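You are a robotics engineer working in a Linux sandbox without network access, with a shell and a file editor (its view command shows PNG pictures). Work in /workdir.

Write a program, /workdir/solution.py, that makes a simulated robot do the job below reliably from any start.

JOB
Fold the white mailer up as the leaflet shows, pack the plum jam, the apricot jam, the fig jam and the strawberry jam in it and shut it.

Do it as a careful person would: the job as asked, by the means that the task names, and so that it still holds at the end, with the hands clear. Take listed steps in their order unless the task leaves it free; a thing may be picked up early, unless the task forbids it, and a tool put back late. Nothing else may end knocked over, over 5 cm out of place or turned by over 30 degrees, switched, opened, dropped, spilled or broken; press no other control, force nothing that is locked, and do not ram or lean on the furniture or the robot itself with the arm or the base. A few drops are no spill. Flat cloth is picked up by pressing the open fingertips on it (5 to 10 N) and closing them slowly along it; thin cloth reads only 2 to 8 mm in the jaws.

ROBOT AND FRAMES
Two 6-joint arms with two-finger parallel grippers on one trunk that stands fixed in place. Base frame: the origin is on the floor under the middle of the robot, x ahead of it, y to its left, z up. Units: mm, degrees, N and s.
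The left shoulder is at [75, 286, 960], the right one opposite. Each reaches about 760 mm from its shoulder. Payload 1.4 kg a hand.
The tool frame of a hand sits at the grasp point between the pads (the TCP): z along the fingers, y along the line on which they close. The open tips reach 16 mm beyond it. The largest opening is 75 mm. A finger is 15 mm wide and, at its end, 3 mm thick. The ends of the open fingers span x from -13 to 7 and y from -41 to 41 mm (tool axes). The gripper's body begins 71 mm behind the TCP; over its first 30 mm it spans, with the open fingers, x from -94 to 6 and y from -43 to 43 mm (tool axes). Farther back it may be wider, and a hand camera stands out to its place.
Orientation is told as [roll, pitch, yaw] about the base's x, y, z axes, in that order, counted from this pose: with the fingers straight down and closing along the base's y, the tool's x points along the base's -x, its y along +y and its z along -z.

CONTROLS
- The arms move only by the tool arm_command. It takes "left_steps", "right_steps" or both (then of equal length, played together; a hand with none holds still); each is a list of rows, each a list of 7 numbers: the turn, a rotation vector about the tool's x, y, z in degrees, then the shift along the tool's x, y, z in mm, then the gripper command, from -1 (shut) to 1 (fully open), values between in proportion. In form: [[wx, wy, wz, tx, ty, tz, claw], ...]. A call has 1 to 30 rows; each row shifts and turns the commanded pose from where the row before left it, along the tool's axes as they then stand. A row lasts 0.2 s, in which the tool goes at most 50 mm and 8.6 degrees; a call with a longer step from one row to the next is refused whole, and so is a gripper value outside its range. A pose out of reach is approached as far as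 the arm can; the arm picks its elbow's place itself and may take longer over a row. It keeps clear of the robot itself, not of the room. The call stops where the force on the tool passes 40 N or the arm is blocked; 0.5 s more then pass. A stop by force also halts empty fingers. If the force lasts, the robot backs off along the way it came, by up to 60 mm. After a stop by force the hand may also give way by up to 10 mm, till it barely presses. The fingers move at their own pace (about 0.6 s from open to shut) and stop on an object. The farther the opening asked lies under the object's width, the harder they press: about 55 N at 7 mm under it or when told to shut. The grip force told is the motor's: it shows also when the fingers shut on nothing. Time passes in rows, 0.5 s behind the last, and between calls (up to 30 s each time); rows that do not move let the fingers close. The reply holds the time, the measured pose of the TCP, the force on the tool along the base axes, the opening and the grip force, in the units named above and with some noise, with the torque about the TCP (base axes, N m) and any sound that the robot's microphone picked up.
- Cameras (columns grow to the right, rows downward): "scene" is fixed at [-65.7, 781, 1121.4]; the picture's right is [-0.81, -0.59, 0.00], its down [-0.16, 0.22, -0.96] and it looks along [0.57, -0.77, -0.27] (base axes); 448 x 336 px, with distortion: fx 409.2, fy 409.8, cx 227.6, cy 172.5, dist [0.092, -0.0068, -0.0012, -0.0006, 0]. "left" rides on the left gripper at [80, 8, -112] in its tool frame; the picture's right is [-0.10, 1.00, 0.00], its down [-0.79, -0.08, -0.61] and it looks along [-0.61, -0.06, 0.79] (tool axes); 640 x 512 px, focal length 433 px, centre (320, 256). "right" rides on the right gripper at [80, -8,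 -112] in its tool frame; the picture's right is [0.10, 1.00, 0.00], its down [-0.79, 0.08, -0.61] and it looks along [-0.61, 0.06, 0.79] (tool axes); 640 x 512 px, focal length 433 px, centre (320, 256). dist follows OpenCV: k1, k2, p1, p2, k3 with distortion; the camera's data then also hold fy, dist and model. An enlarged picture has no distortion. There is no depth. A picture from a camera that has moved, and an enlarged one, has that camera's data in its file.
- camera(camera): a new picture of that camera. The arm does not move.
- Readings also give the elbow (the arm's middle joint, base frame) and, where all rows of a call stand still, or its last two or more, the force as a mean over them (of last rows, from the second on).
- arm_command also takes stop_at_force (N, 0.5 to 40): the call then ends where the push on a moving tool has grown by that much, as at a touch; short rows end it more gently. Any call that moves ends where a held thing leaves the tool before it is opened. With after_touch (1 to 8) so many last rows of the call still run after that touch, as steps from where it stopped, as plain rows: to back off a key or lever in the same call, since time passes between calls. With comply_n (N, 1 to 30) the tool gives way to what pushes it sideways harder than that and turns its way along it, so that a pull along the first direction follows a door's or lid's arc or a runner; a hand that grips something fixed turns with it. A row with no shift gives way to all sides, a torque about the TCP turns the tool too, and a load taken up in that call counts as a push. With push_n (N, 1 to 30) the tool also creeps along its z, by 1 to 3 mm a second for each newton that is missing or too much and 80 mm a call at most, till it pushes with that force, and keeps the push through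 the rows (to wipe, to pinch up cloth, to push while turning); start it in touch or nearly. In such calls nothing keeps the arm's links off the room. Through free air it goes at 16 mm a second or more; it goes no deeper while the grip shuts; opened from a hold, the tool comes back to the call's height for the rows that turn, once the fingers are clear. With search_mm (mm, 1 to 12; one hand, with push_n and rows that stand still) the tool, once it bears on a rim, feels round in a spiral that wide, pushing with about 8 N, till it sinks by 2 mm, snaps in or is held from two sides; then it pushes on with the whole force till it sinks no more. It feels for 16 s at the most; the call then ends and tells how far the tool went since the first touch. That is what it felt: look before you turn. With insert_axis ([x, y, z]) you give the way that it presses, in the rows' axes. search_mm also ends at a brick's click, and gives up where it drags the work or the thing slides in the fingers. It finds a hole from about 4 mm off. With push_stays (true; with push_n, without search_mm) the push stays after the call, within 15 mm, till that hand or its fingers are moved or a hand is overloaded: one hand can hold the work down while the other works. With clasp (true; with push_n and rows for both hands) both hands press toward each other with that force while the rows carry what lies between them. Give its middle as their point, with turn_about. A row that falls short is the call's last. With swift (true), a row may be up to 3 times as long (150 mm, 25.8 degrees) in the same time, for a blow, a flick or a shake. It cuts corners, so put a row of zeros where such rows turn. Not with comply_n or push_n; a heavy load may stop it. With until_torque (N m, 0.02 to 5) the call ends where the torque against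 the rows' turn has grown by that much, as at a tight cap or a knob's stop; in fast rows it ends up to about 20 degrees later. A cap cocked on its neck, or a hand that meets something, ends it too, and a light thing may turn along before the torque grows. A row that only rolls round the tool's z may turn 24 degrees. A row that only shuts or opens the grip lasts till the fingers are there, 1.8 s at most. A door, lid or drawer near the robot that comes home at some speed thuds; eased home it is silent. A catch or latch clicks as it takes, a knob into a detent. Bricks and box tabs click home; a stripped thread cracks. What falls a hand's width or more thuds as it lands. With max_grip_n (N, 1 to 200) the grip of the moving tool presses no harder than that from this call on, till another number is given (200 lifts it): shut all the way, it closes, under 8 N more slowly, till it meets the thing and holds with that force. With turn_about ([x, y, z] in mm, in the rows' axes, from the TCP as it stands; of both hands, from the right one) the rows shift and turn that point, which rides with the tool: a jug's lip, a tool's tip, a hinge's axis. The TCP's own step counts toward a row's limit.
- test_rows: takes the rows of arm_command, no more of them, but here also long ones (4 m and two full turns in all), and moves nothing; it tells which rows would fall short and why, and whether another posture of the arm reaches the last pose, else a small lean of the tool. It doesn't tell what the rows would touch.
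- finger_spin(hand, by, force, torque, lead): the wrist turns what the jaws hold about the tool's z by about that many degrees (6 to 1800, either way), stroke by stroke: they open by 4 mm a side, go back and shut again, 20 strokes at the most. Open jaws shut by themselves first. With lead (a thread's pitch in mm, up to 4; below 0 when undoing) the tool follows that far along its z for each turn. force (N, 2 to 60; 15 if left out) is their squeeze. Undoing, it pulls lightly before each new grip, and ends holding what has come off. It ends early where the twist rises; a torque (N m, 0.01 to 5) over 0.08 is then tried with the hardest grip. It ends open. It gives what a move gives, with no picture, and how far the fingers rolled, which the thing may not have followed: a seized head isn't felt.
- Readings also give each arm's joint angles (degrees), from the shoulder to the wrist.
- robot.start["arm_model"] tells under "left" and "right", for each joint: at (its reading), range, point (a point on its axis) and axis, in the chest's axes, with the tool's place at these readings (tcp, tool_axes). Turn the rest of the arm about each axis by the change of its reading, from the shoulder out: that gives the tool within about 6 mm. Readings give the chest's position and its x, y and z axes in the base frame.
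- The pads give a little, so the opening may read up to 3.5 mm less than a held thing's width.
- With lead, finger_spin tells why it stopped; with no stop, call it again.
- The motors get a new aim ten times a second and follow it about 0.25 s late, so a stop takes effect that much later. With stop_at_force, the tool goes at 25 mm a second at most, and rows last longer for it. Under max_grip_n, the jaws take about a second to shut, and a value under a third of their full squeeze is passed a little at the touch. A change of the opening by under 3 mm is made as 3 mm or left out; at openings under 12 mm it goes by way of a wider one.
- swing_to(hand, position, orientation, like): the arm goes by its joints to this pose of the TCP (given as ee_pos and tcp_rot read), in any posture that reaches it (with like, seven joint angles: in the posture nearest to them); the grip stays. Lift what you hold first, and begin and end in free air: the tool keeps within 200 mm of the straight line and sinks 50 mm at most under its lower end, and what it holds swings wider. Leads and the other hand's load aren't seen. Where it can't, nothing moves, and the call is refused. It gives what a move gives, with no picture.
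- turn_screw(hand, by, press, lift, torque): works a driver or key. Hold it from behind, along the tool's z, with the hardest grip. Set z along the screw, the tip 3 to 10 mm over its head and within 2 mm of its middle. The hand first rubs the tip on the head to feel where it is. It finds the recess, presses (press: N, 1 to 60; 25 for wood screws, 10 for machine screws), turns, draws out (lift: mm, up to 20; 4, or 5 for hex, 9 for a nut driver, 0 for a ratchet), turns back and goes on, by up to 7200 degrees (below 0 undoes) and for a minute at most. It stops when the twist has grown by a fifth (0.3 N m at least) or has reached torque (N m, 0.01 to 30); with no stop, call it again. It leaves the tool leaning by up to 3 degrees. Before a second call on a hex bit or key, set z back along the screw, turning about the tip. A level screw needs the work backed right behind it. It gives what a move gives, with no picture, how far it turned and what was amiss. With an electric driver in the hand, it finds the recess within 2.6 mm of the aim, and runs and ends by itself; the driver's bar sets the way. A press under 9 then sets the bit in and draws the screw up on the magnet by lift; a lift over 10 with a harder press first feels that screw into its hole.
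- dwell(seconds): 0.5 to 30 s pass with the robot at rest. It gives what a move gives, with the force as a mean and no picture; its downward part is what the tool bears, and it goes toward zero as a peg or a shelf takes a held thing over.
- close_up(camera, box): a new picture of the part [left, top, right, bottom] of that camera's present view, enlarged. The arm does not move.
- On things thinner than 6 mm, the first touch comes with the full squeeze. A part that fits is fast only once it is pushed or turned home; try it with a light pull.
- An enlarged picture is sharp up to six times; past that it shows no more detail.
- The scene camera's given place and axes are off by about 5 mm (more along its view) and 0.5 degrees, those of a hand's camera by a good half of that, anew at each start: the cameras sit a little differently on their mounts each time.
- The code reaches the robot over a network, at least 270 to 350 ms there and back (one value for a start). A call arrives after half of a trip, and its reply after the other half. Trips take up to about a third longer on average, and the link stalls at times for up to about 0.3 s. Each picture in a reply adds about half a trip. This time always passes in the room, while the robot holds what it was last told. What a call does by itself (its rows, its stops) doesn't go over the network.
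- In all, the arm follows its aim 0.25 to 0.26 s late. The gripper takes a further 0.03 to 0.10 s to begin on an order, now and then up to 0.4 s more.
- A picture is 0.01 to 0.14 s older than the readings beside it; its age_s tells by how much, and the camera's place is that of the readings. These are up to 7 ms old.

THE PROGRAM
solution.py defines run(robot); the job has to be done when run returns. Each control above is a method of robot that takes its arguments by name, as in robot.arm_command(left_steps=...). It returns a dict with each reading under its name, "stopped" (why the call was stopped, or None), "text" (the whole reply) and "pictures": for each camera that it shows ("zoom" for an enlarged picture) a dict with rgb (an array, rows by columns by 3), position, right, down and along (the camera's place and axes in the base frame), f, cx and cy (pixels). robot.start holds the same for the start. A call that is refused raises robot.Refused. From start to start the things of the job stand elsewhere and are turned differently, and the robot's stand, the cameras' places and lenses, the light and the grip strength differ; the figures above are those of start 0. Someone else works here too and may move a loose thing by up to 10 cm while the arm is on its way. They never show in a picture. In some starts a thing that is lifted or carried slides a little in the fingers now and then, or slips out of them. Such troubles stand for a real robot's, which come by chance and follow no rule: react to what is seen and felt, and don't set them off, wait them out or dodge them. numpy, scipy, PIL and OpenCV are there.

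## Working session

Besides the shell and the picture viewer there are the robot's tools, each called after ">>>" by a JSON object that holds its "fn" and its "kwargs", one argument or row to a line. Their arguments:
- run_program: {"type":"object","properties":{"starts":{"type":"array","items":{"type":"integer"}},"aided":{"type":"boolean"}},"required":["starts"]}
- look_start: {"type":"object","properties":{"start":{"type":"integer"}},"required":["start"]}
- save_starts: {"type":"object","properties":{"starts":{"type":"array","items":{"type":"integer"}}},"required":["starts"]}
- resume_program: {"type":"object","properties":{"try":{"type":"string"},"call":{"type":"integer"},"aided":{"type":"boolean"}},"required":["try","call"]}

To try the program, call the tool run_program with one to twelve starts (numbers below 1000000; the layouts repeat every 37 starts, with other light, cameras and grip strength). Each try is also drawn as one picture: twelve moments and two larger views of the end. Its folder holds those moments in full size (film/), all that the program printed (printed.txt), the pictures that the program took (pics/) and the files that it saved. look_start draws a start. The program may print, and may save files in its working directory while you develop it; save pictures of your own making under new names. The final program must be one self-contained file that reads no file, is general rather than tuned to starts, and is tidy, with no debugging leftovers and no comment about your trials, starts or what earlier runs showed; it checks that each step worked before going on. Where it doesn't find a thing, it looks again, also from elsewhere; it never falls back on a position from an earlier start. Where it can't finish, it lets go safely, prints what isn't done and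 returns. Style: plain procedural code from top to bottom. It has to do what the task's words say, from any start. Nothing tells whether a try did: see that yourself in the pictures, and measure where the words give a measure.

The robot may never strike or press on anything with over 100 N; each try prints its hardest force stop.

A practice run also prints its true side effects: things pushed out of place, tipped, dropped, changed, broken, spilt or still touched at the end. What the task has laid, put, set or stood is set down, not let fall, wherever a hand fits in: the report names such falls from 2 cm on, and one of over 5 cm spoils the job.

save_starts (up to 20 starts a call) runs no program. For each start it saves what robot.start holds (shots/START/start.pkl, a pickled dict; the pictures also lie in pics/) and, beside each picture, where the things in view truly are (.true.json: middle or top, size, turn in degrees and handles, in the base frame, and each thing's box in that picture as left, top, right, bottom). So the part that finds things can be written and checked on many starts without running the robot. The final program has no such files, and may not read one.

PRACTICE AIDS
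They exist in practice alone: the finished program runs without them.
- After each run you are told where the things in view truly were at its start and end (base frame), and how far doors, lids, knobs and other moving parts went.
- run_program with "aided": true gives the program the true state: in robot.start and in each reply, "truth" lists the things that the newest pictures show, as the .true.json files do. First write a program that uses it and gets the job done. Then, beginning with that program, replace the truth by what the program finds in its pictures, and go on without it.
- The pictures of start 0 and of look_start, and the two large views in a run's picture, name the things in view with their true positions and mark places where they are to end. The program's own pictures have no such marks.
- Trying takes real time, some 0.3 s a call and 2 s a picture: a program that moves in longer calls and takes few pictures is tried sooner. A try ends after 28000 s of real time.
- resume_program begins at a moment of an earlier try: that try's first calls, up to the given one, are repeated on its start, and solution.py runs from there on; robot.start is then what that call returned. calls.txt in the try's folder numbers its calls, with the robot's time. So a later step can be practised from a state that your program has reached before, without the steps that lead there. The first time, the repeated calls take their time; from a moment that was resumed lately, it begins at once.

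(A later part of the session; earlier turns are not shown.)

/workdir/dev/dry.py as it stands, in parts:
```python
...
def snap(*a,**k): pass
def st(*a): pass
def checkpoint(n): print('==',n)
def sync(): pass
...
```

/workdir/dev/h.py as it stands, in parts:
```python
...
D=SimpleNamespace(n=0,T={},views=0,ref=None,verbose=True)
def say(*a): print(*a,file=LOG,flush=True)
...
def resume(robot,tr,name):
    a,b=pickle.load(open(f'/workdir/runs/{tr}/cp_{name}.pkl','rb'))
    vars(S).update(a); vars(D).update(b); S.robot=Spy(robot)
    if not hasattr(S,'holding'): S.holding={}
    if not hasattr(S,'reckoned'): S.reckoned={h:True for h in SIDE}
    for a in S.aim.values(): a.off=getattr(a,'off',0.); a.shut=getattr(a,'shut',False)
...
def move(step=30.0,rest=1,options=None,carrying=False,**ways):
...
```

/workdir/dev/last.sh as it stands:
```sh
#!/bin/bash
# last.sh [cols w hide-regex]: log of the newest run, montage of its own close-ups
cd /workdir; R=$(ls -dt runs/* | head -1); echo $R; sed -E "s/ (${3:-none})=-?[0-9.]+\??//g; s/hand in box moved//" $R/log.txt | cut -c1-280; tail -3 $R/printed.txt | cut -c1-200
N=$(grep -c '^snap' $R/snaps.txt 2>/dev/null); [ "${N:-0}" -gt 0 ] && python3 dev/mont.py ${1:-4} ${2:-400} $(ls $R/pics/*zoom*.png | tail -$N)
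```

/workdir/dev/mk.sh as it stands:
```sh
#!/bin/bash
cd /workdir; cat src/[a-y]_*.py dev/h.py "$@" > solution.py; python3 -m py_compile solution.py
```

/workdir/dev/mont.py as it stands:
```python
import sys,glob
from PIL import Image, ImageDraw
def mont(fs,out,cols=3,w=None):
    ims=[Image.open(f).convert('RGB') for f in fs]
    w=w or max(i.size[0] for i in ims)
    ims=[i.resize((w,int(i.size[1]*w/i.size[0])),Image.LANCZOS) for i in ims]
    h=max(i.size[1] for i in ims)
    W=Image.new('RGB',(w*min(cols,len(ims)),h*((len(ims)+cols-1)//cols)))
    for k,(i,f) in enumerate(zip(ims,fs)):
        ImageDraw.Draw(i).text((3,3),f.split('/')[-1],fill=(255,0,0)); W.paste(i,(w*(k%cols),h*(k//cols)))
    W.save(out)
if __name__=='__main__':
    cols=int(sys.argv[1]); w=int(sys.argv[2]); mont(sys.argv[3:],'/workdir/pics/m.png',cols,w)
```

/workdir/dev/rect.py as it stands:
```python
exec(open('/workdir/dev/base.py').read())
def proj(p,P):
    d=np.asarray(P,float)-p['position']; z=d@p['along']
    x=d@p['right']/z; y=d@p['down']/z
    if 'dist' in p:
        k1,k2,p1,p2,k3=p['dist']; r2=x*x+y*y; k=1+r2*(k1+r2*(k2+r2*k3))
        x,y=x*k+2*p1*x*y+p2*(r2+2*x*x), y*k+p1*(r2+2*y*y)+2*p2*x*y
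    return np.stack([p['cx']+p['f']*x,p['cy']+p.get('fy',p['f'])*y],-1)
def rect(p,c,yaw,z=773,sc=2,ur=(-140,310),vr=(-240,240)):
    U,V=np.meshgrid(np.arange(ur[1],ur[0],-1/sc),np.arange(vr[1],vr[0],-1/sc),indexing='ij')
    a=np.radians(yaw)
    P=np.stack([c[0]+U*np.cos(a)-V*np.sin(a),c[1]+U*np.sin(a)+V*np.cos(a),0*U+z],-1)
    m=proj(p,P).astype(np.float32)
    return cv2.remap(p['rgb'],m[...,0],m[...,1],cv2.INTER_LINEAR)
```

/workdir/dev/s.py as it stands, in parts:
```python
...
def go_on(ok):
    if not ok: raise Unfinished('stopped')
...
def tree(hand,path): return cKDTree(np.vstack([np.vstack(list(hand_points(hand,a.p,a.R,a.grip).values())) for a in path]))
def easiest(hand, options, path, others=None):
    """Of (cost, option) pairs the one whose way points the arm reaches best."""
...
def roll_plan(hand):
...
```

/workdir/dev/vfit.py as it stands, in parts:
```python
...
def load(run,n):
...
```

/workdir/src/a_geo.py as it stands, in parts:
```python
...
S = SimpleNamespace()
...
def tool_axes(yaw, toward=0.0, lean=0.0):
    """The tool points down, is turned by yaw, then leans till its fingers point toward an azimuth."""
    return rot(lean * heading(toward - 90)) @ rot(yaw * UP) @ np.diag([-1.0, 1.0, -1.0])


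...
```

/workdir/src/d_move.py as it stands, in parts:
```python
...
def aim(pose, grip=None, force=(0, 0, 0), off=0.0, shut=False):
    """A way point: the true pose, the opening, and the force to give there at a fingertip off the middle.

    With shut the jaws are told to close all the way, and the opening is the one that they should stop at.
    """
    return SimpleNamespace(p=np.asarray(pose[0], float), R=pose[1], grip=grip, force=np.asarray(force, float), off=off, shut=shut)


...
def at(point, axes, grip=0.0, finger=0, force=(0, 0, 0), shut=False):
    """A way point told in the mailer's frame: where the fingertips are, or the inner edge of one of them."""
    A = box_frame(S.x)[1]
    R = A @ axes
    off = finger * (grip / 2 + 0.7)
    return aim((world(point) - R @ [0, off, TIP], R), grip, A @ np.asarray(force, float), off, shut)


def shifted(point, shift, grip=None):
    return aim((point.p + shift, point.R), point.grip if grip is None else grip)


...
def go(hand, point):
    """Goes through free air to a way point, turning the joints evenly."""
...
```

```bash
cd /workdir; dev/last.sh 2 600 'iR|wL|wR|tuck|lid'; cat src/a_geo.py src/b_card.py src/d_move.py
```

```text
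runs/055_start35
   easiest (1, 15, 0) margin 34 room 11
264 loose l [28.7 78.6 22.4] e [-1.3 -4.1 -1.6] F [-1.6 -0.1 -0.1] g 15.7 1 front=81.6 feR=90.9 feL=89.7 oL=90.1 back=81.6 beR=73.7 tL=53.3 beL=89.7 iL=118.3 B[403. 159.   2.]
265 free l [29.4 80.2 22.7] e [-0.6 -2.5 -1.3] F [-0.5  0.7 -0.4] g 15.7 1 front=81.4 feR=88.4 feL=89.8 oL=90.2 back=81.6 beR=73.7 tL=53.1 beL=89.8 iL=118.8 B[399. 161.  -1.]
   easiest (20, 44) margin 11 room 30
   near 266 {'l body-tL': 4}
268 fit r 0.85  [3.5 1.9 0. ] box [398.9 170.1  -1.1] true [399. 162.  -2.]
   near 269 {'l body-tL': 5}
269 on ears r [ -2.1 -66.5  59.5] e [-2.1 -1.5 -1.5] F [-1.7 -1.7  5.4] g 63.8 0 front=81.4 feR=88.3 feL=89.8 oL=90.2 back=81.6 beR=77.1 tL=53.0 beL=89.8 iL=118.9 B[399. 162.  -1.]
   near 270 {'l body-tL': 5}
270 drawn r [ -2.9 -66.4  55.5] e [-2.9 -1.4 -2.5] F [-2.2 -1.9  6.7] g 40.0 0 front=81.4 feR=88.3 feL=89.8 oL=90.2 back=91.4 beR=71.5 tL=52.7 beL=89.8 iL=119.3 B[399. 162.  -2.]
   near 271 {'l body-tL': 5}
271 held r [ -3.9 -67.1  53.7] e [-3.9 -2.1 -4.3] F [-1.9 -2.1 12.8] g 40.0 0 front=81.4 feR=88.3 feL=89.8 oL=90.2 back=91.4 beR=71.5 tL=52.6 beL=89.8 iL=119.3 B[399. 162.  -2.]
== checkpoint drawn call 272
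   near 273 {'l body-tL': 0}
273 (20, 0) l [30.8 82.8 21.8] e [ 0.8 -2.4  1.8] F [-2.7 -3.   8.8] g 12.0 1 front=81.4? feR=88.3 feL=89.8 oL=90.3 back=91.4 beR=71.3 tL=55.0 beL=89.8 iL=120.2 B[399. 162.  -2.]
   near 274 {'l body-tL': -1}
274 (16, 3) l [33.2 83.1 20.8] e [ 3.2 -2.1  4.8] F [-10.8   0.4  23.3] g 12.0 1 front=81.4? feR=88.3 feL=89.5 oL=89.9 back=91.4 beR=71.0 tL=64.5 beL=89.6 iL=111.8 B[400. 163.  -3.]
   near 275 {'l body-tL': 0}
275 ('shut', 6) l [33.9 83.9 21. ] e [ 3.9 -1.3  5. ] F [-10.6   1.4  20.3] g 8.7 33 front=81.4? feR=88.3 feL=89.7 oL=90.1 back=91.4 beR=71.1 tL=66.9 beL=89.7 iL=113.0 B[400. 163.  -3.]
   near 276 {'l body-tL': 0}
276 ('shut', 20) l [34.3 83.9 20.8] e [ 4.3 -1.3  4.8] F [-8.2  1.3 21.7] g 8.7 33 front=81.4? feR=88.3 feL=89.7 oL=90.1 back=91.4 beR=71.1 tL=67.0 beL=89.7 iL=112.9 B[401. 163.  -3.]
   near 277 {'l body-tL': -1}
277 off front=82.4 feR=88.3 feL=88.1 oL=82.6 back=91.7 beR=71.6 tL=43.2 beL=89.5 iL=80.3 B[401. 163.  -3.]
"""Folds a roll-end mailer from its flat blank, packs four jars of jam in it and shuts it.

Units are mm, degrees and N. A pose is a pair (TCP position, tool axes).
"""
import re
from types import SimpleNamespace

import cv2
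import numpy as np

TABLE = 770.0
SIDE = {'left': 1.0, 'right': -1.0}
UP = np.array([0.0, 0.0, 1.0])
S = SimpleNamespace()


class Unfinished(Exception):
    """A step of the job could not be done."""


# ---------------------------------------------------------------- geometry

def rot(vector):
    return cv2.Rodrigues(np.radians(np.asarray(vector, float)))[0]


def rot_vector(R):
    return np.degrees(cv2.Rodrigues(R)[0][:, 0])


def heading(azimuth):
    return np.array([np.cos(np.radians(azimuth)), np.sin(np.radians(azimuth)), 0.0])


def wrapped(angle):
    return (angle + 180.0) % 360.0 - 180.0


def tool_axes(yaw, toward=0.0, lean=0.0):
    """The tool points down, is turned by yaw, then leans till its fingers point toward an azimuth."""
    return rot(lean * heading(toward - 90)) @ rot(yaw * UP) @ np.diag([-1.0, 1.0, -1.0])


def roll_pitch_yaw(R):
    M = R @ tool_axes(0)
    return np.degrees([np.arctan2(M[2, 1], M[2, 2]), -np.arcsin(M[2, 0]), np.arctan2(M[1, 0], M[0, 0])])


# ---------------------------------------------------------------- the arms

JOINT_LOW = np.array([-148.0, -88, 2, -88, 2, -118])
JOINT_HIGH = np.array([173.0, 118, 175, 88, 178, 118])
JOINT_STIFFNESS = np.array([300.0, 330, 260, 14, 14, 8])    # N m / rad, motor and gears together
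MOTOR_GIVE = np.array([0.12, 0.12, 0.15, 3.7, 4.3, 6.3])     # degrees / N m
FRICTION_LAG = np.array([0.08, 0.18, 0.25, 0.6, 0.4, 0.25])
TIP = 16.0


def joints_for(hand, p, R):
    """The joint angles of a pose, and the reach that is to spare there."""
    s = SIDE[hand]
    z = R[:, 2]
    wrist = p - 166.3 * z - 44.0 * R[:, 0] - [60, 300 * s, 960]
    azimuth = np.arctan2(wrist[1], wrist[0])
    out = heading(np.degrees(azimuth))
    pitch = np.arctan2(-z[2], z @ out)
    swing = np.arcsin(np.clip(z @ np.cross(UP, out), -1, 1))
    back = -(out * np.sin(pitch) + UP * np.cos(pitch))
    roll = np.arctan2(np.cross(back, R[:, 0]) @ z, back @ R[:, 0])
    r, h = wrist @ out - 20 - 74 * np.cos(pitch), wrist[2] + 74 * np.sin(pitch)
    upper, fore = 264.0, 252.24
    d = np.clip(np.hypot(r, h), 30, upper + fore - 1e-6)
    shoulder = np.arctan2(r, h) - np.arccos((upper ** 2 + d ** 2 - fore ** 2) / (2 * upper * d))
    elbow = np.pi - np.arccos((upper ** 2 + fore ** 2 - d ** 2) / (2 * upper * fore)) + np.arctan2(60, 245)
    q = [-s * azimuth, shoulder, elbow, pitch - shoulder - elbow + np.pi / 2, np.pi / 2 + s * swing, -s * roll]
    return np.degrees(q), upper + fore - np.hypot(r, h)


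def margin(hand, p, R):
    q, spare = joints_for(hand, p, R)
    return min(np.min(q - JOINT_LOW), np.min(JOINT_HIGH - q), spare)


def chain(hand, q):
    """The pose at these joint angles, with each joint's axis and a point on it."""
    s = SIDE[hand]
    offsets = ([60, 300 * s, 960], [20, 0, 0], [0, 0, 264], [245, 0, 60], [74, 0, 0], [0, 0, 0])
    own_axes = ([0, 0, -s], [0, 1, 0], [0, 1, 0], [0, 1, 0], [0, 0, s], [-s, 0, 0])
    p, A, points, axes = np.zeros(3), np.eye(3), [], []
    for offset, axis, angle in zip(offsets, np.array(own_axes, float), q - [0, 0, 90, 0, 90, 0]):
        p = p + A @ offset
        points.append(p)
        axes.append(A @ axis)
        A = A @ rot(axis * angle)
    R = A @ [[0, 0, 1], [0, 1, 0], [-1, 0, 0]]
    return p + R @ [44, 0, 166.3], R, np.array(points), np.array(axes)


def torques(points, axes, at, force):
    """The joint torques in N m that a force at a point gives."""
    return np.sum(axes * np.cross(at - points, force), axis=1) / 1000


def gravity(hand, q):
    p, R, points, axes = chain(hand, q)
    masses = ((1.0, points[2], 1), (0.8, points[3], 2), (0.4, points[4], 3), (0.7, p + R @ [-44, 0, -100], 5))
    return sum(torques(points, axes, at, -9.81 * m * UP) * (np.arange(6) <= last) for m, at, last in masses)


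# ---------------------------------------------------------------- the mailer
# Its own frame: u runs from the front wall to the lid, v to the left, z up, from the middle of the floor.

CARD = 2.8


def mirrored(points, su=1, sv=1):
    return [(su * u, sv * v) for u, v in points]


def symmetric(half):
    return half + mirrored(half[::-1], sv=-1)


def die_line():
    """For each panel its parent, a point on its crease, the way it lies from there, and its outline."""
    notch = [(-120 + 10.5 * np.cos(a), 10.5 * np.sin(a)) for a in np.radians([15, 45, 70, 90])]
    corner = [(265 + 22 * np.sin(a), 49.5 + 22 * np.cos(a)) for a in np.radians([0, 22, 45, 68, 90])]
    ear = [(59, 84.8), (59, 132), (63, 136.3), (100, 136.3), (114.3, 113), (117, 84.8)]
    wing = [(122, 76.7), (123.5, 89), (131, 102), (145, 115), (169, 128.5), (203, 128.5), (222, 76.7)]
    panels = {
        'floor': (None, (0, 0), (0, 0), symmetric([(-57.5, 88.2), (57.5, 88.2)])),
        'front': ('floor', (-57.5, 0), (-1, 0), symmetric(notch + [(-120, 84.8), (-57.5, 84.8)])),
        'back': ('floor', (57.5, 0), (1, 0), symmetric([(57.5, 84.5), (120.5, 84.5)])),
        'lid': ('back', (120.5, 0), (1, 0), symmetric([(120.5, 76.7), (231, 76.7)])),
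        'tuck': ('lid', (231, 0), (1, 0), symmetric([(231, 71.5)] + corner))}
    for s in (1, -1):
        strips = (('outer', 'floor', 88.2, 57.5, 151.3, 57.5), ('top', ('outer', s), 151.3, 53.8, 158, 53.5),
                  ('inner', ('top', s), 158, 53.5, 216, 50.5))
        for name, parent, v0, u0, v1, u1 in strips:
            panels[name, s] = (parent, (0, v0 * s), (0, s), mirrored([(-u0, v0), (-u1, v1), (u1, v1), (u0, v0)], sv=s))
        panels['front ear', s] = ('front', (0, 84.8 * s), (0, s), mirrored(ear, -1, s))
        panels['back ear', s] = ('back', (0, 84.8 * s), (0, s), mirrored(ear, 1, s))
        panels['wing', s] = ('lid', (0, 76.7 * s), (0, s), mirrored(wing, 1, s))
    return panels


PANELS = die_line()
CREASES = list(PANELS)[1:]
SLOTS = [mirrored([(18, 79.5), (18, 83.5), (41, 83.5), (41, 79.5)], su, sv) for su in (1, -1) for sv in (1, -1)]


def panel_frames(folds):
    """For each panel (R, t), which take (u, v, height over the card's mid-plane) into the mailer's frame."""
    frames = {'floor': (np.eye(3), CARD / 2 * UP)}
    for name in CREASES:
        parent, at, way, _ = PANELS[name]
        R, t = frames[parent]
        Q, at = rot(np.array([way[1], -way[0], 0.0]) * folds.get(name, 0.0)), np.array([*at, 0.0])
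        frames[name] = (R @ Q, t + R @ (at - Q @ at))
    return frames


def within(outline, point):
    return cv2.pointPolygonTest(np.float32(outline), (float(point[0]), float(point[1])), False) >= 0


def edge_samples(step=5.0):
    """Rows of (panel number, u, v, outward normal, whether it is a cut edge) along every panel's outline."""
    rows = []
    for k, (name, (_, _, _, outline)) in enumerate(PANELS.items()):
        for ring in [outline] + (SLOTS if name == 'floor' else []):
            corners = np.array(ring, float)
            for a, b in zip(corners, np.roll(corners, -1, axis=0)):
                length = np.linalg.norm(b - a)
                if length < step:
                    continue
                normal = np.array([b[1] - a[1], a[0] - b[0]]) / length
                if within(ring, (a + b) / 2 + 0.3 * normal) == (ring is outline):
                    normal = -normal
                for share in (np.arange(length // step) + 0.5) / (length // step):
                    point = a + (b - a) * share
                    joined = ring is outline and any(within(p[3], point + 0.4 * normal) for p in PANELS.values())
                    rows.append([k, *point, *normal, not joined])
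    return np.array(rows)


def panel_raster():
    """The panel number at each half millimetre of the blank, from u = -130 and v = -230; 255 is air."""
    raster = np.full((920, 860), 255, np.uint8)
    for k, outline in [*enumerate(p[3] for p in PANELS.values()), *((255, slot) for slot in SLOTS)]:
        cv2.fillPoly(raster, [np.int32(np.round((np.array(outline) + [130, 230]) * 2))], k)
    return raster


EDGES = edge_samples()
RASTER = panel_raster()


# ---------------------------------------------------------------- moving

def aim(pose, grip=None, force=(0, 0, 0), off=0.0, shut=False):
    """A way point: the true pose, the opening, and the force to give there at a fingertip off the middle.

    With shut the jaws are told to close all the way, and the opening is the one that they should stop at.
    """
    return SimpleNamespace(p=np.asarray(pose[0], float), R=pose[1], grip=grip, force=np.asarray(force, float), off=off, shut=shut)


def take_reading(reply):
    S.reading = reply
    for hand in SIDE:
        q = read_joints(hand)
        kept = np.ones(len(S.x))
        kept[ARM[hand][PLAY]] = np.exp(-np.abs(q - S.joints[hand]) / 30)
        S.x = S.x * kept
        S.P = S.P * np.outer(kept, kept) + np.diag((1 - kept ** 2) * PLAY_SPREAD ** 2)
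        S.way[hand] = np.clip(S.way[hand] + (q - S.joints[hand]) / 0.4, -1, 1)
        S.joints[hand] = q


def forget_aim(hand):
    """After a stop the commanded pose is no longer known, and is reckoned from the readings."""
    q = read_joints(hand)
    p, _, points, axes = chain(hand, q)
    load = torques(points, axes, p, S.reading[hand + '_contact_force']) + axes @ S.reading[hand + '_ft_torque']
    S.command[hand], S.reckoned[hand] = chain(hand, q - MOTOR_GIVE * load)[:2], True
    S.aim[hand] = aim(true_pose(hand), S.aim[hand].grip if hand in S.aim else gap(hand))


def rows_through(hand, points):
    """Rows for arm_command, with the arm's errors and its give under each point's force allowed for."""
    rows, way, last = [], S.way[hand], joints_for(hand, S.aim[hand].p, S.aim[hand].R)[0]
    for point in points:
        q = joints_for(hand, point.p, point.R)[0]
        way, last = np.clip(way + (q - last) / 0.4, -1, 1), q
        give = np.degrees(torques(*chain(hand, q)[2:], point.p + point.R @ [0, point.off, TIP], point.force) / JOINT_STIFFNESS)
        p, R = chain(hand, q - joint_error(S.x, hand, gravity(hand, q), way) + give + FRICTION_LAG * way)[:2]
        p0, R0 = S.command[hand]
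        turn, shift = rot_vector(R0.T @ R), p - p0
        count = int(max(np.linalg.norm(turn) / 8.5, np.linalg.norm(shift) / 49)) + 1
        for k in range(count):
            step = (R0 @ rot(turn * k / count)).T @ shift / count
            rows.append([*map(float, turn / count), *map(float, step), -1.0 if point.shut else float(np.clip(point.grip / 37.5 - 1, -1, 1))])
        S.command[hand], S.aim[hand] = (p, R), point
    return rows


def between(hand, points, step):
    """The way points with straight steps of at most this length filled in."""
    last, out = S.aim[hand], []
    for point in points:
        grip = last.grip if point.grip is None else point.grip
        turn = rot_vector(last.R.T @ point.R)
        count = int(max(np.linalg.norm(point.p - last.p) / step, np.linalg.norm(turn) / min(7, step / 2),
                        np.linalg.norm(point.force - last.force) / 3)) + 1
        for share in np.arange(1, count + 1) / count:
            out.append(aim((last.p + (point.p - last.p) * share, last.R @ rot(turn * share)), last.grip + (grip - last.grip) * share,
                           last.force + (point.force - last.force) * share, last.off + (point.off - last.off) * share, point.shut))
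        last = out[-1]
    return out


def move(step=30.0, rest=1, options=None, carrying=False, **ways):
    """Takes one hand or both through their way points; tells whether the move ran to its end.

    Card that comes out of the jaws is no reason to stop unless something is being carried.
    """
    filled = {hand: between(hand, points, step) for hand, points in ways.items()}
    for hand, points in filled.items():
        if min(margin(hand, point.p, point.R) for point in points) < -1:
            raise Unfinished(f'the {hand} arm cannot reach where it has to go')
    count = max(map(len, filled.values())) + rest
    filled = {hand: points + points[-1:] * (count - len(points)) for hand, points in filled.items()}
    done = 0
    while done < count:
        for hand, point in S.holding.items():
            if hand not in filled and S.aim[hand] is not point:
                filled[hand] = [point] * count
        rows = {hand + '_steps': rows_through(hand, points[done:done + 26]) for hand, points in filled.items()}
        length = max(map(len, rows.values()))
        for own in rows.values():
            own += [[0.0] * 6 + own[-1][6:]] * (length - len(own))
        reply = S.robot.arm_command(**rows, **(options or {}))
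        take_reading(reply)
        if not reply['stopped'] and 'out of reach' not in reply['text']:
            done += 26
            continue
        for hand in SIDE:
            forget_aim(hand)
        row = re.search(r'stopped in row (\d+).*left the tool', reply['text'])
        if carrying or not row:
            return False
        done += max(int(row[1]) - 1, 1)
    return True


def swing(hand, pose, grip=None, floor=TABLE + 150):
    """Way points that turn the joints evenly to a pose, with the TCP kept over a height between the ends."""
    start, end = joints_for(hand, S.aim[hand].p, S.aim[hand].R)[0], joints_for(hand, *pose)[0]
    count = int(np.abs(end - start).max() / 5) + 1
    points = [aim(chain(hand, start + (end - start) * k / count)[:2], grip) for k in range(1, count + 1)]
    return points


def view_pose(target, distance, R):
    """The pose with these axes from which the camera sees the target just beyond the fingertips."""
    return target - R @ (np.array([80, 0, -111]) + distance * np.array([-0.44, 0, 0.9])), R


def begin(robot):
    S.robot, S.reading = robot, robot.start
    begin_estimate()
    S.joints = {hand: read_joints(hand) for hand in SIDE}
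    S.way = {hand: np.zeros(6) for hand in SIDE}
    S.command, S.aim, S.reckoned, S.holding = {}, {}, {}, {}
    for hand in SIDE:
        forget_aim(hand)


def at(point, axes, grip=0.0, finger=0, force=(0, 0, 0), shut=False):
    """A way point told in the mailer's frame: where the fingertips are, or the inner edge of one of them."""
    A = box_frame(S.x)[1]
    R = A @ axes
    off = finger * (grip / 2 + 0.7)
    return aim((world(point) - R @ [0, off, TIP], R), grip, A @ np.asarray(force, float), off, shut)


def shifted(point, shift, grip=None):
    return aim((point.p + shift, point.R), point.grip if grip is None else grip)


def on(panel, angles, point, axes, grip=0.0, finger=0, force=(0, 0, 0), shut=False):
    """A way point that rides with a panel when the creases stand at these angles; told as for the flat blank."""
    R, t = panel_frames({**folds(S.x), **angles})[panel]
    return at(t + R @ np.asarray(point, float), R @ axes, grip, finger, force, shut)


def go(hand, point):
    """Goes through free air to a way point, turning the joints evenly."""
    move(**{hand: swing(hand, (point.p, point.R), point.grip)})
    if S.reckoned[hand]:
        p, R = S.command[hand]
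        like = np.insert(joints_for(hand, p, R)[0], 2, 0)
        try:
            take_reading(S.robot.swing_to(hand=hand, position=p.tolist(), orientation=roll_pitch_yaw(R).tolist(), like=like.tolist()))
            S.reckoned[hand] = False
        except S.robot.Refused:
            pass
```

View /workdir/pics/m.png

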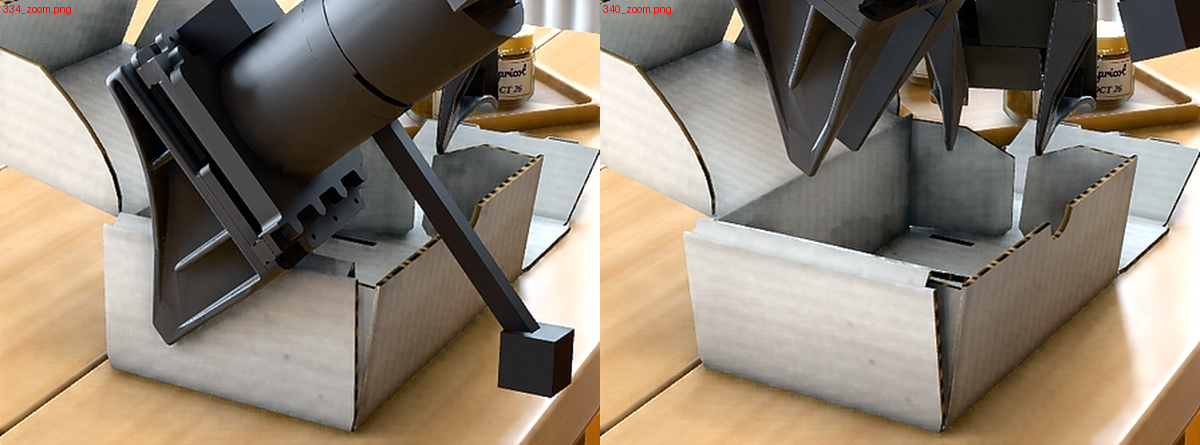

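```bash
cd /workdir; ls runs | tail -22 | tr '\n' ' '; echo; sed -E "s/ (iR|iL|wL|wR|tuck)=-?[0-9.]+\??//g; s/hand in box moved//" runs/043_start35/log.txt | cut -c1-230
```

```text
034_start35 035_start35 036_start35 037_start35 038_start35 039_start35 040_start35 041_start35 042_start35 043_start35 044_start35 045_start35 046_start35 047_start35 048_start35 049_start35 050_start35 051_start35 052_start35 053_start35 054_start35 055_start35 
drag (-1, -20)
133 fit l 0.81  [-2.4 -2.4  1.5] box [405.4 195.2   4.7] true [402. 190.   4.]
135 grip l [185.5  76.5  20.5] e [-0.5 -0.2 -1.5] F [ 2.1 -0.1  3.3] g 2.2 15 B[402. 189.   4.]
137 dragged l [-19.1 189.1  22.3] e [ 2.   0.9 -1.7] F [ 1.5 -0.1 -1.2] g 2.2 31 B[360. 171.  64.]
138 off B[361. 171.  64.]
front option (1, 0)
140 fit l 0.92  [ 1.4 -5.8  0.3] box [360.4 177.7  63.9] true [361. 171.  64.]
141 down l [-92.8 -27.   -1.6] e [-7.9  3.  -1.8] F [-3.8 -2.  20.1] g 68.6 0 B[361. 171.  64.]
  try -2.6 16 68.6 59.9
142 13 l [-88.5 -26.9   6.4] e [-3.8  3.1 -3.3] F [-2.9  1.3 12.8] g 59.9 11 front=14 B[361. 171.  64.]
143 top l [-74.7 -26.5  22.4] e [ 2.8  3.5 -5.5] F [-1.2 -0.3 18.5] g 59.1 10 front=55 B[361. 171.  64.]
144 off front=26 B[363. 171.  64.]
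front option (1, 0)
146 fit l 0.94  [-0.5  0.2 -0.8] box [362.2 178.7  64. ] true [363. 171.  64.]
148 tilted 91 58 l [-64.9 -28.2  20.3] e [-2.4  1.8 -4.5] F [-5.9  1.6 16. ] g 54.6 7 front=77 B[365. 177.  65.]
149 closed l [-43.4 -26.7  -1.1] e [ 4.2  3.3 -7.3] F [-1.3  0.  25.8] g 5.3 0 front=139 feR=-9 feL=-9 B[366. 177.  64.]
150 off front=74 B[365. 175.  64.]
front option (1, 0)
153 fit l 0.65  [ 3.6 -2.  -0.8] box [359.8 180.1  64.9] true [365. 175.  64.]
154 down 57 l [-38.9 -28.1   0.6] e [-0.4  1.9 -4.2] F [-0.2 -2.1 12.9] g 75.0 0 front=74 B[365. 175.  64.]
155 half l [-15.4 -29.2  10. ] e [ 0.2  0.8 -6.3] F [-2.8  0.  19.4] g 38.1 0 front=132 B[364. 174.  64.]
156 peak l [-14.1 -29.7   9.1] e [-10.4   0.3   2.3] F [-2.3 -1.7 22.5] g 11.2 10 front=146 feR=-20 feL=-20 B[368. 181.  65.]
157 off front=83 feR=-6 feL=-6 B[368. 181.  65.]
== checkpoint front call 157
drag (-1, -10)
159 fit l 0.87  [-5.3  2.6  0.5] box [365.1 189.6  65.3] true [368. 181.  65.]
161 grip l [186.3  78.1  18.1] e [ 0.3  1.4 -3.9] F [-1.2  1.3 -0.5] g 2.8 11 front=83? feR=-6? feL=-6? B[367. 181.  65.]
162 dragged l [ 171.4 -106.9   24.5] e [-0.2 -0.3  0.5] F [-1.9  2.1 -0.3] g 2.2 31 front=83? feR=-6? feL=-6? B[391. 151.  22.] tilt2 z775.0
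163 off front=83? feR=-6? feL=-6? B[388. 151.  22.]
slant 10
165 fit l 0.95  [-4.2  2.2  0.2] box [389.1 159.4  22. ] true [388. 151.  22.]
holder (0, 0, 30)
169 hold r [-34.3   3.8  -6.1] e [-11.3  -4.2  -8.9] F [-2.9 -2.5 24.9] g 69.7 0 front=80 feR=-6 feL=-6 B[389. 151.  22.]
171 grip l [180.8  77.3  28.9] e [-1.2 -0.1 -0.4] F [-0.3  0.   1.9] g 2.2 50 front=80 feR=-6 feL=-6 B[389. 151.  22.]
172 (60, 35, -5, 0) l [126.2  97.3 104.1] e [-1.8  0.8 -3.3] F [ 6.3 -2.8 -5.4] g 2.2 50 front=80 feR=-6 feL=-6 back=52 lid=-14 B[389. 151.  22.]
173 (120, 32, -8, -8) l [ 73.8  99.7 110. ] e [6.1 3.2 4.6] F [ 2.6  9.1 17.1] g 2.2 49 front=80 feR=-6 feL=-6 back=95 lid=-54 B[389. 152.  22.]
174 (160, 36, -2, -15) l [ 34.9 101.1  73.4] e [-1.6  4.6 -1.7] F [ 1.1  6.9 19.7] g 2.2 50 front=80 feR=-6? feL=-6 back=150 beL=-38 lid=-117 B[389. 152.  22.]
175 held l [ 34.9 101.1  73.4] e [-1.6  4.6 -1.7] F [ 1.1  6.9 19.7] g 2.2 50 front=80 feR=-6? feL=-6 back=159 beL=-72 lid=-127 B[389. 152.  22.]
176 back l [109.3  79.2 108.1] e [-2.5  1.8 -1.7] F [-1.4  0.6 -5.3] g 2.2 50 front=80 feR=-6 feL=-6 back=90 beL=-40 lid=-73 B[391. 152.  22.]
177 off l [ 83.5  82.9 172.1] e [-4.4  3.7 -1.5] F [ 1.2 -0.4 -0.7] g 40.0 0 front=80 feR=-6 feL=-6 back=87 beL=-40 lid=-73 B[391. 152.  22.]
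== checkpoint back call 180
drag (1, 0)
182 fit l 0.61  [ 2.8 -2.3 -0.4] box [389.5 161.5  21.5] true [391. 152.  22.]
184 grip l [-60.5 -30.1  21.8] e [-3.  -0.1 -0.2] F [-0.8  0.9 -0.4] g 2.2 30 front=89 feR=-6 feL=-6 back=85 beR=-41 beL=-40? lid=-73 B[389. 149.  20.]
185 dragged l [-58.8  -5.1  23.8] e [-3.4  1.4 -0.2] F [ 1.4 -1.3 -1.1] g 2.2 31 front=88 feR=-6 feL=-6 back=84 beR=-41 beL=-40? lid=-73 B[392. 160.   4.] tilt1 z773.0
186 off front=83 feR=-6 feL=-6 back=84 beR=-41 beL=-40? lid=-73 B[392. 160.   4.]
== checkpoint c call 187
```

```bash
cd /workdir; cat > dev/e8.py <<'EOF'
def run(robot):
    resume(robot,'055_start35','drawn'); hand='left'; A,_=roll_plan(hand); D.dec=1; sync()
    try:
        W=lambda z,g,F=0,shut=False: A(80,z,g,0,(0,-F),slant=50,u=30,shut=shut)
        go_on(move(4,3,left=[W(24,13)])); st('near',hand)
        go_on(move(4,5,dict(max_grip_n=6),left=[W(24,9,0,True)])); st('pinch',hand)
        S.holding={}; a=S.aim['right']; move(15,right=[shifted(a,[0,0,60])]); st('let go',hand); sync()
        P=lambda o,u,z,F=0: at([u,-55,z],tool_axes(*o),0,0,[F,0,0])
        o=easiest('right',[(l/5,(y,t,l)) for y in range(0,121,30) for t in range(0,91,30) for l in (0,15,30)],lambda o:[P(o,-85,110),P(o,-85,48),P(o,-58,48)],tree('left',[S.aim['left']]))
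        go('right',P(o,-85,120)); go_on(move(15,right=[P(o,-85,48)]))
        for u,F in ((-68,0),(-63,2),(-60,5)):
            go_on(move(5,2,right=[P(o,u,48,F)])); st(u,'right')
        go_on(move(10,right=[P(o,-85,48)])); st('away','left'); snap(100); checkpoint('upright')
        for z,F in ((20,0),(16,3),(16,8)):
            go_on(move(4,3,left=[W(z,9,F,True)])); st((z,F),hand)
        go_on(move(4,3,left=[W(16,13,8)])); st('loose',hand)
        move(10,1,dict(max_grip_n=200),**{hand:[A(80,22,10,0,slant=50,u=30),A(70,26,30,0,slant=50,u=30),A(70,26,30,0,slant=50,u=30),A(70,100,30,0,slant=30,u=0)]}); st('off'); snap(100)
    except Unfinished as e: say('UNFINISHED',e)
EOF
dev/mk.sh dev/s.py dev/e8.py; cat dev/dry.py | head -40; python3 dev/dry.py 2>&1 | tail -20 | cut -c1-200
```

```text
"""dry run of a script against a fake robot that goes where it is told"""
import sys,os,numpy as np
src=open('/workdir/solution.py').read(); os.chdir('/tmp'); exec(src)
LOG=sys.stdout
class Fake:
    start={}
    def reply(s):
        r=dict(S.reading,stopped=None,text='')
        r.pop('truth',None)
        for h in SIDE:
            a=S.aim[h]; q=joints_for(h,a.p,a.R)[0]; p,R=chain(h,q-joint_error(S.x,h,gravity(h,q),S.way[h]))[:2]
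            from scipy.spatial.transform import Rotation as Ro
            r[h+'_ee_pos']=p; r[h+'_tcp_rot']=Ro.from_matrix(R@tool_axes(0)).as_euler('xyz',degrees=True); r[h+'_finger_gap']=a.grip; r[h+'_finger_force']=8; r[h+'_ft_torque']=[0,0,0]
        return r
    def arm_command(s,**k): return s.reply()
    dwell=swing_to=arm_command
def look(h): return None
def fit_view(*a,**k): return 1
def snap(*a,**k): pass
def st(*a): pass
def checkpoint(n): print('==',n)
def sync(): pass
D.dry=True
import json
DRY=json.loads(os.environ.get('DRY','{}'))
run(Fake())
print('dry ok')
   easiest (1, 15, 0) margin 26 room 11
   near 273 {'l body-tL': 4}
   easiest (0, 90, 15) margin 28 room 20
== upright
   near 282 {'l body-tL': 0}
   near 283 {'l body-tL': -1}
   near 284 {'l body-tL': 0}
   near 285 {'l body-tL': -1}
   near 286 {'l body-tL': -1}
dry ok
```

>>> {"fn": "resume_program", "kwargs": {
  "try": "055_start35",
  "call": 272,
  "aided": true
}}

```text
start 35: the program ran to its end; ended at 848 s after 16 calls; force stops 0; side effects: none; picture: runs/056_start35/film.png
truly, at the start (base frame, mm): white mailer middle [388.0, 149.0, 771.0], turned -86.0 degrees; plum jam middle [497.0, -108.0, 799.0], turned -120.0 degrees; white mailer inside top [392.0, 149.0, 773.0], turned -86.0 degrees; apricot jam middle [443.0, -167.0, 799.0], turned -144.0 degrees; fig jam middle [502.0, -221.0, 799.0], turned -120.0 degrees; strawberry jam middle [556.0, -162.0, 799.0], turned -144.0 degrees; white mailer front wall middle [300.0, 142.0, 771.0], turned to 0.0 degrees (shut 90.0, open 0.0); white mailer right front ear middle [309.0, 32.0, 771.0], turned to -0.0 degrees (shut 90.0, open 0.0); white mailer right inner wall middle [402.0, -40.0, 771.0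], turned to 0.0 degrees (shut 90.0, open 0.0); white mailer right wall top middle [400.0, -6.0, 771.0], turned to 0.0 degrees (shut 90.0, open 0.0); white mailer right outer wall middle [397.0, 29.0, 771.0], turned to -0.0 degrees (shut 90.0, open 0.0); jam tray middle [499.0, -164.0, 776.0], turned -132.0 degrees; white mailer left front ear middle [293.0, 252.0, 771.0], turned to -0.0 degrees (shut 90.0, open 0.0); white mailer left outer wall middle [379.0, 268.0, 771.0], turned to -0.0 degrees (shut 90.0, open 0.0); white mailer back wall middle [477.0, 155.0, 771.0], turned to -0.0 degrees (shut 90.0, open 0.0); white mailer right back ear middle [484.0, 45.0, 771.0], turned to 0.0 degrees (shut 90.0, open 0.0)
truly, at the end (base frame, mm): white mailer middle [406.0, 163.0, 771.0], turned -90.0 degrees; plum jam middle [461.0, -115.0, 799.0], turned -120.0 degrees; strawberry jam middle [556.0, -162.0, 799.0], turned -144.0 degrees; white mailer left inner wall middle [406.0, 262.0, 837.0], turned to 71.8 degrees (shut 90.0, open 0.0); white mailer right front ear middle [371.0, 77.0, 804.0], turned to 87.9 degrees (shut 90.0, open 0.0); white mailer front wall middle [345.0, 163.0, 802.0], turned to 83.3 degrees (shut 90.0, open 0.0); white mailer left wall top middle [405.0, 291.0, 824.0], turned to 38.7 degrees (shut 90.0, open 0.0); white mailer left front ear middle [370.0, 248.0, 804.0], turned to 89.1 degrees (shut 90.0, open 0.0); white mailer left outer wall middle [405.0, 272.0, 796.0], turned to 51.1 degrees (shut 90.0, open 0.0); white mailer left back ear middle [443.0, 249.0, 806.0], turned to 88.4 degrees (shut 90.0, open 0.0); white mailer right outer wall middle [407.0, 43.0, 772.0], turned to 0.6 degrees (shut 90.0, open 0.0); white mailer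 left lid wing middle [529.0, 244.0, 861.0], turned to 83.9 degrees (shut 90.0, open 0.0); white mailer right back ear middle [447.0, 68.0, 805.0], turned to 66.0 degrees (shut 90.0, open 0.0); white mailer back wall middle [469.0, 164.0, 803.0], turned to 80.2 degrees (shut 90.0, open 0.0); white mailer right wall top middle [408.0, 8.0, 772.0], turned to 0.0 degrees (shut 90.0, open 0.0); white mailer right inner wall middle [408.0, -24.0, 784.0], turned to 20.8 degrees (shut 90.0, open 0.0)
truly, parts that move: white mailer front wall turns from 90 (shut) to 0 (open) degrees: 0 at the start, 0 to 83.3 on the way, 83.3 at the end; white mailer right front ear turns from 90 (shut) to 0 (open) degrees: -0 at the start, -0 to 90.9 on the way, 87.9 at the end; white mailer right inner wall turns from 90 (shut) to 0 (open) degrees: 0 at the start, 0 to 20.9 on the way, 20.8 at the end; white mailer right wall top turns from 90 (shut) to 0 (open) degrees: 0 at the start, 0 to 0 on the way, 0 at the end; white mailer right outer wall turns from 90 (shut) to 0 (open) degrees: -0 at the start, -0 to 0.8 on the way, 0.6 at the end; white mailer left front ear turns from 90 (shut) to 0 (open) degrees: -0 at the start, -0 to 90 on the way, 89.1 at the end; white mailer left outer wall turns from 90 (shut) to 0 (open) degrees: -0 at the start, -0 to 90.4 on the way, 51.1 at the end; white mailer back wall turns from 90 (shut) to 0 (open) degrees: -0 at the start, -0 to 91.4 on the way, 80.2 at the end
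```

```bash
cd /workdir; dev/last.sh 2 600 'iR|wL|wR|tuck|lid|feR|beR' | grep -v near
```

```text
runs/056_start35
   easiest (1, 15, 0) margin 26 room 11
274 pinch l [29.4 82.6 23.1] e [-0.6 -2.6 -0.9] F [-0.   0.1  0. ] g 9.5 6 front=81.5 feL=90.0 oL=90.4 back=91.4 tL=57.7 beL=90.0 iL=120.8 B[398. 162.  -2.]
275 let go l [29.5 82.5 23.2] e [-0.5 -2.7 -0.8] F [ 0.3 -0.5  0.4] g 9.2 4 front=81.5 feL=90.0 oL=90.4 back=91.4 tL=59.0 beL=90.0 iL=120.0 B[398. 162.  -2.]
   easiest (0, 90, 15) margin 28 room 20
278 -68 r [-75.3 -59.5  49.8] e [-7.3 -4.5  1.8] F [-4.3 -3.4  1.1] g 0.0 36 front=81.7 feL=90.0 oL=90.4 back=91.4 tL=60.1 beL=90.0 iL=119.4 B[405. 164.   2.]
279 -63 r [-69.2 -59.9  50.3] e [-6.2 -4.9  2.3] F [-3.7 -2.5  1.1] g 0.0 36 front=81.8 feL=90.0 oL=90.4 back=91.4 tL=60.3 beL=90.0 iL=119.3 B[408. 165.   3.] tilt1 z772.0
280 -60 r [-60.2 -58.7  51. ] e [-0.2 -3.7  3. ] F [-5.8 -3.9  1. ] g 0.0 36 front=81.8 feL=90.0 oL=90.4 back=91.4 tL=60.3 beL=90.0 iL=119.2 B[415. 168.   5.] tilt1 z774.0
281 away l [33.6 85.7 26. ] e [2.6 0.5 2. ] F [ 0.3  0.9 -1.6] g 9.0 4 front=81.9 feL=90.0 oL=90.4 back=91.4 tL=60.3 beL=90.0 iL=119.2 B[406. 165.   0.] tilt2 z774.0
== checkpoint upright call 282
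283 (20, 0) l [31.9 85.8 22.3] e [1.9 0.6 2.3] F [-0.1  0.3  3.5] g 9.0 4 front=81.9 feL=90.0 oL=90.4 back=91.4 tL=60.5 beL=90.0 iL=119.1 B[404. 165.   0.]
284 (16, 3) l [33.3 85.6 21.2] e [3.3 0.4 5.2] F [-8.3  2.7 19.4] g 9.2 4 front=82.2 feL=89.9 oL=90.3 back=91.3 tL=65.6 beL=89.8 iL=114.2 B[404. 164.  -1.]
285 (16, 8) l [32.5 86.5 19.2] e [2.5 1.3 3.2] F [-7.6  1.4 26.2] g 9.2 5 front=82.4 feL=89.7 oL=90.1 back=91.3 tL=67.6 beL=89.7 iL=112.4 B[404. 164.  -1.]
286 loose l [33.2 85.6 19.6] e [ 3.2 -1.6  3.6] F [-5.8 -1.5 20.2] g 13.2 0 front=82.6 feL=89.5 oL=89.8 back=88.4 tL=69.9 beL=89.5 iL=105.4 B[404. 164.  -1.]
287 off front=83.3 feL=89.1 oL=51.1 back=80.2 tL=38.7 beL=88.4 iL=71.8 B[406. 163.   0.]
```

View /workdir/pics/m.png

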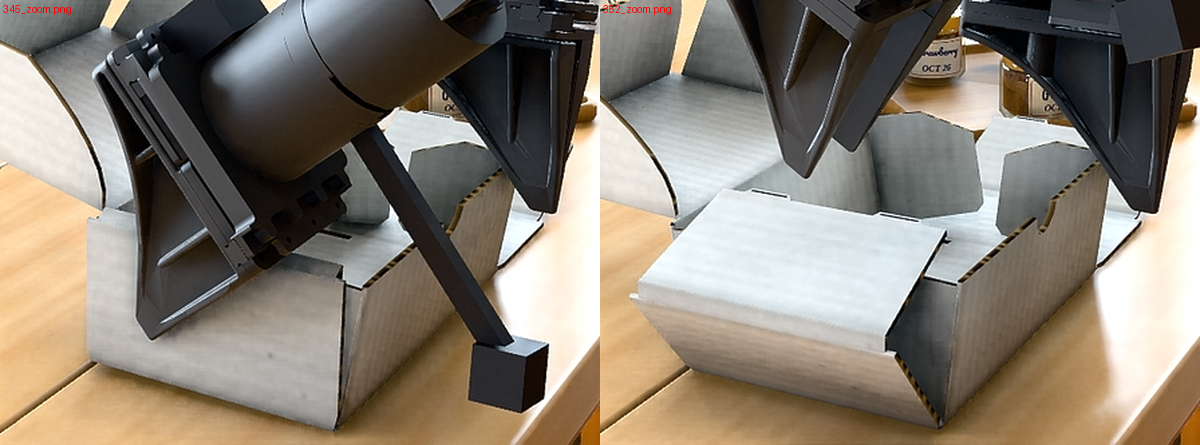

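```bash
cd /workdir; cat dev/lay.py | head -30; cat dev/e7.py; python3 - <<'EOF'
import json,glob
for s in range(37):
    T={}
    for f in glob.glob(f'shots/{s}/pics/*.true.json'):
        d=json.load(open(f))
        for t in (d if isinstance(d,list) else d.get('things',[])): T[t['name']]=t
    if s==0: print([k for k in T if not k.startswith('white mailer ')])
    g=lambda n:(' '.join(f'{v:5.0f}' for v in [*T[n]['centre'][:2],T[n].get('yaw',0)+(90 if n=='white mailer' else 0)]) if n in T else '    ?     ?     ?')
    print(s,'|',g('white mailer'),'|',g('jam tray'),'|',*[g(n) for n in T if 'leaflet' in n])
EOF
```

```text
import json,glob,numpy as np,pickle,cv2
exec(open('/workdir/dev/rect.py').read())
out=[];ims=[]
for s in range(37):
    T={}
    for f in glob.glob(f'shots/{s}/pics/*.true.json'):
        d=json.load(open(f))
        for t in (d if isinstance(d,list) else d['things']): T[t['name']]=t
    m=T['white mailer']; J=[T[n+' jam']['centre'][:2] for n in ('plum','apricot','fig','strawberry') if n+' jam' in T]
    out.append((m['centre'][:2],m['yaw']+90,J))
    print(s,m['centre'][:2],round((m['yaw']+270)%360-180),len(J),np.mean(J,0).round() if J else None)
    p=pickle.load(open(f'shots/{s}/start.pkl','rb'))['pictures']['scene']
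    im=rect(p,(0,0),0,770,0.22,(50,950),(-550,650))
    cv2.putText(im,str(s),(2,12),0,.45,(255,0,0),1)
    for x in (200,400,600,800): cv2.line(im,(0,int((950-x)*.22)),(5,int((950-x)*.22)),(0,0,255))
    for y in (-200,0,200,400): cv2.line(im,(int((650-y)*.22),0),(int((650-y)*.22),5),(0,0,255))
    ims.append(im)
ims+=[ims[0]*0]*5
cv2.imwrite('pics/lay.png',np.vstack([np.hstack(ims[i:i+7]) for i in range(0,42,7)])[...,::-1])
def run(robot):
    begin(Spy(robot))
    v=make_view('left',robot.start['pictures']['left'])
    fit_view(v,(20,10,6,4),search_mailer([v],240,180)[0])
    park('right'); calibrate('left'); park('left'); calibrate('right')
    for h in SIDE: say(h,np.round(S.x[ARM[h]],2).tolist())
    snap(200); checkpoint('cal')
['white mailer', 'plum jam', 'apricot jam', 'fig jam', 'strawberry jam']
0 |   382   237   -41 |     ?     ?     ? |
1 |   315   119     0 |   421  -349   174 |
2 |   453   226    -4 |     ?     ?     ? |
3 |   463   234   -26 |   498  -185   -89 |
4 |   437   175     8 |     ?     ?     ? |
5 |   453   264     2 |     ?     ?     ? |
6 |   449   162    23 |     ?     ?     ? |
7 |   376   319   -21 |     ?     ?     ? |
8 |   478   158    -1 |     ?     ?     ? |
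9 |   473   316    16 |     ?     ?     ? |
10 |   404   279     8 |     ?     ?     ? |
11 |   433   265    22 |     ?     ?     ? |
12 |   330   122   -12 |     ?     ?     ? |
13 |   476   174   -28 |   542  -196  -132 |
14 |   347   128   -25 |   443  -281  -173 |
15 |   438   281     3 |     ?     ?     ? |
16 |   446   113    12 |     ?     ?     ? |
17 |   425   202     8 |     ?     ?     ? |
18 |   278    58     7 |   451  -285   147 |
19 |   395   258    71 |     ?     ?     ? |
20 |   441   260    -4 |     ?     ?     ? |
21 |   525   167   141 |     ?     ?     ? |
22 |   437   205     7 |     ?     ?     ? |
23 |   383   187    14 |     ?     ?     ? |
24 |   333   169    -3 |     ?     ?     ? |
25 |   380   279   -13 |     ?     ?     ? |
26 |   390    75    76 |   469  -298   -26 |
27 |   434   295   -16 |     ?     ?     ? |
28 |   426   229     0 |     ?     ?     ? |
29 |   410   224   -20 |     ?     ?     ? |
30 |   482   270    12 |     ?     ?     ? |
31 |   425   185   -10 |     ?     ?     ? |
32 |   462   110    18 |     ?     ?     ? |
33 |   457   271     9 |     ?     ?     ? |
34 |   392   271    24 |     ?     ?     ? |
35 |   388   149     4 |   499  -164  -132 |
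36 |   433   240   -15 |     ?     ?     ? |
```

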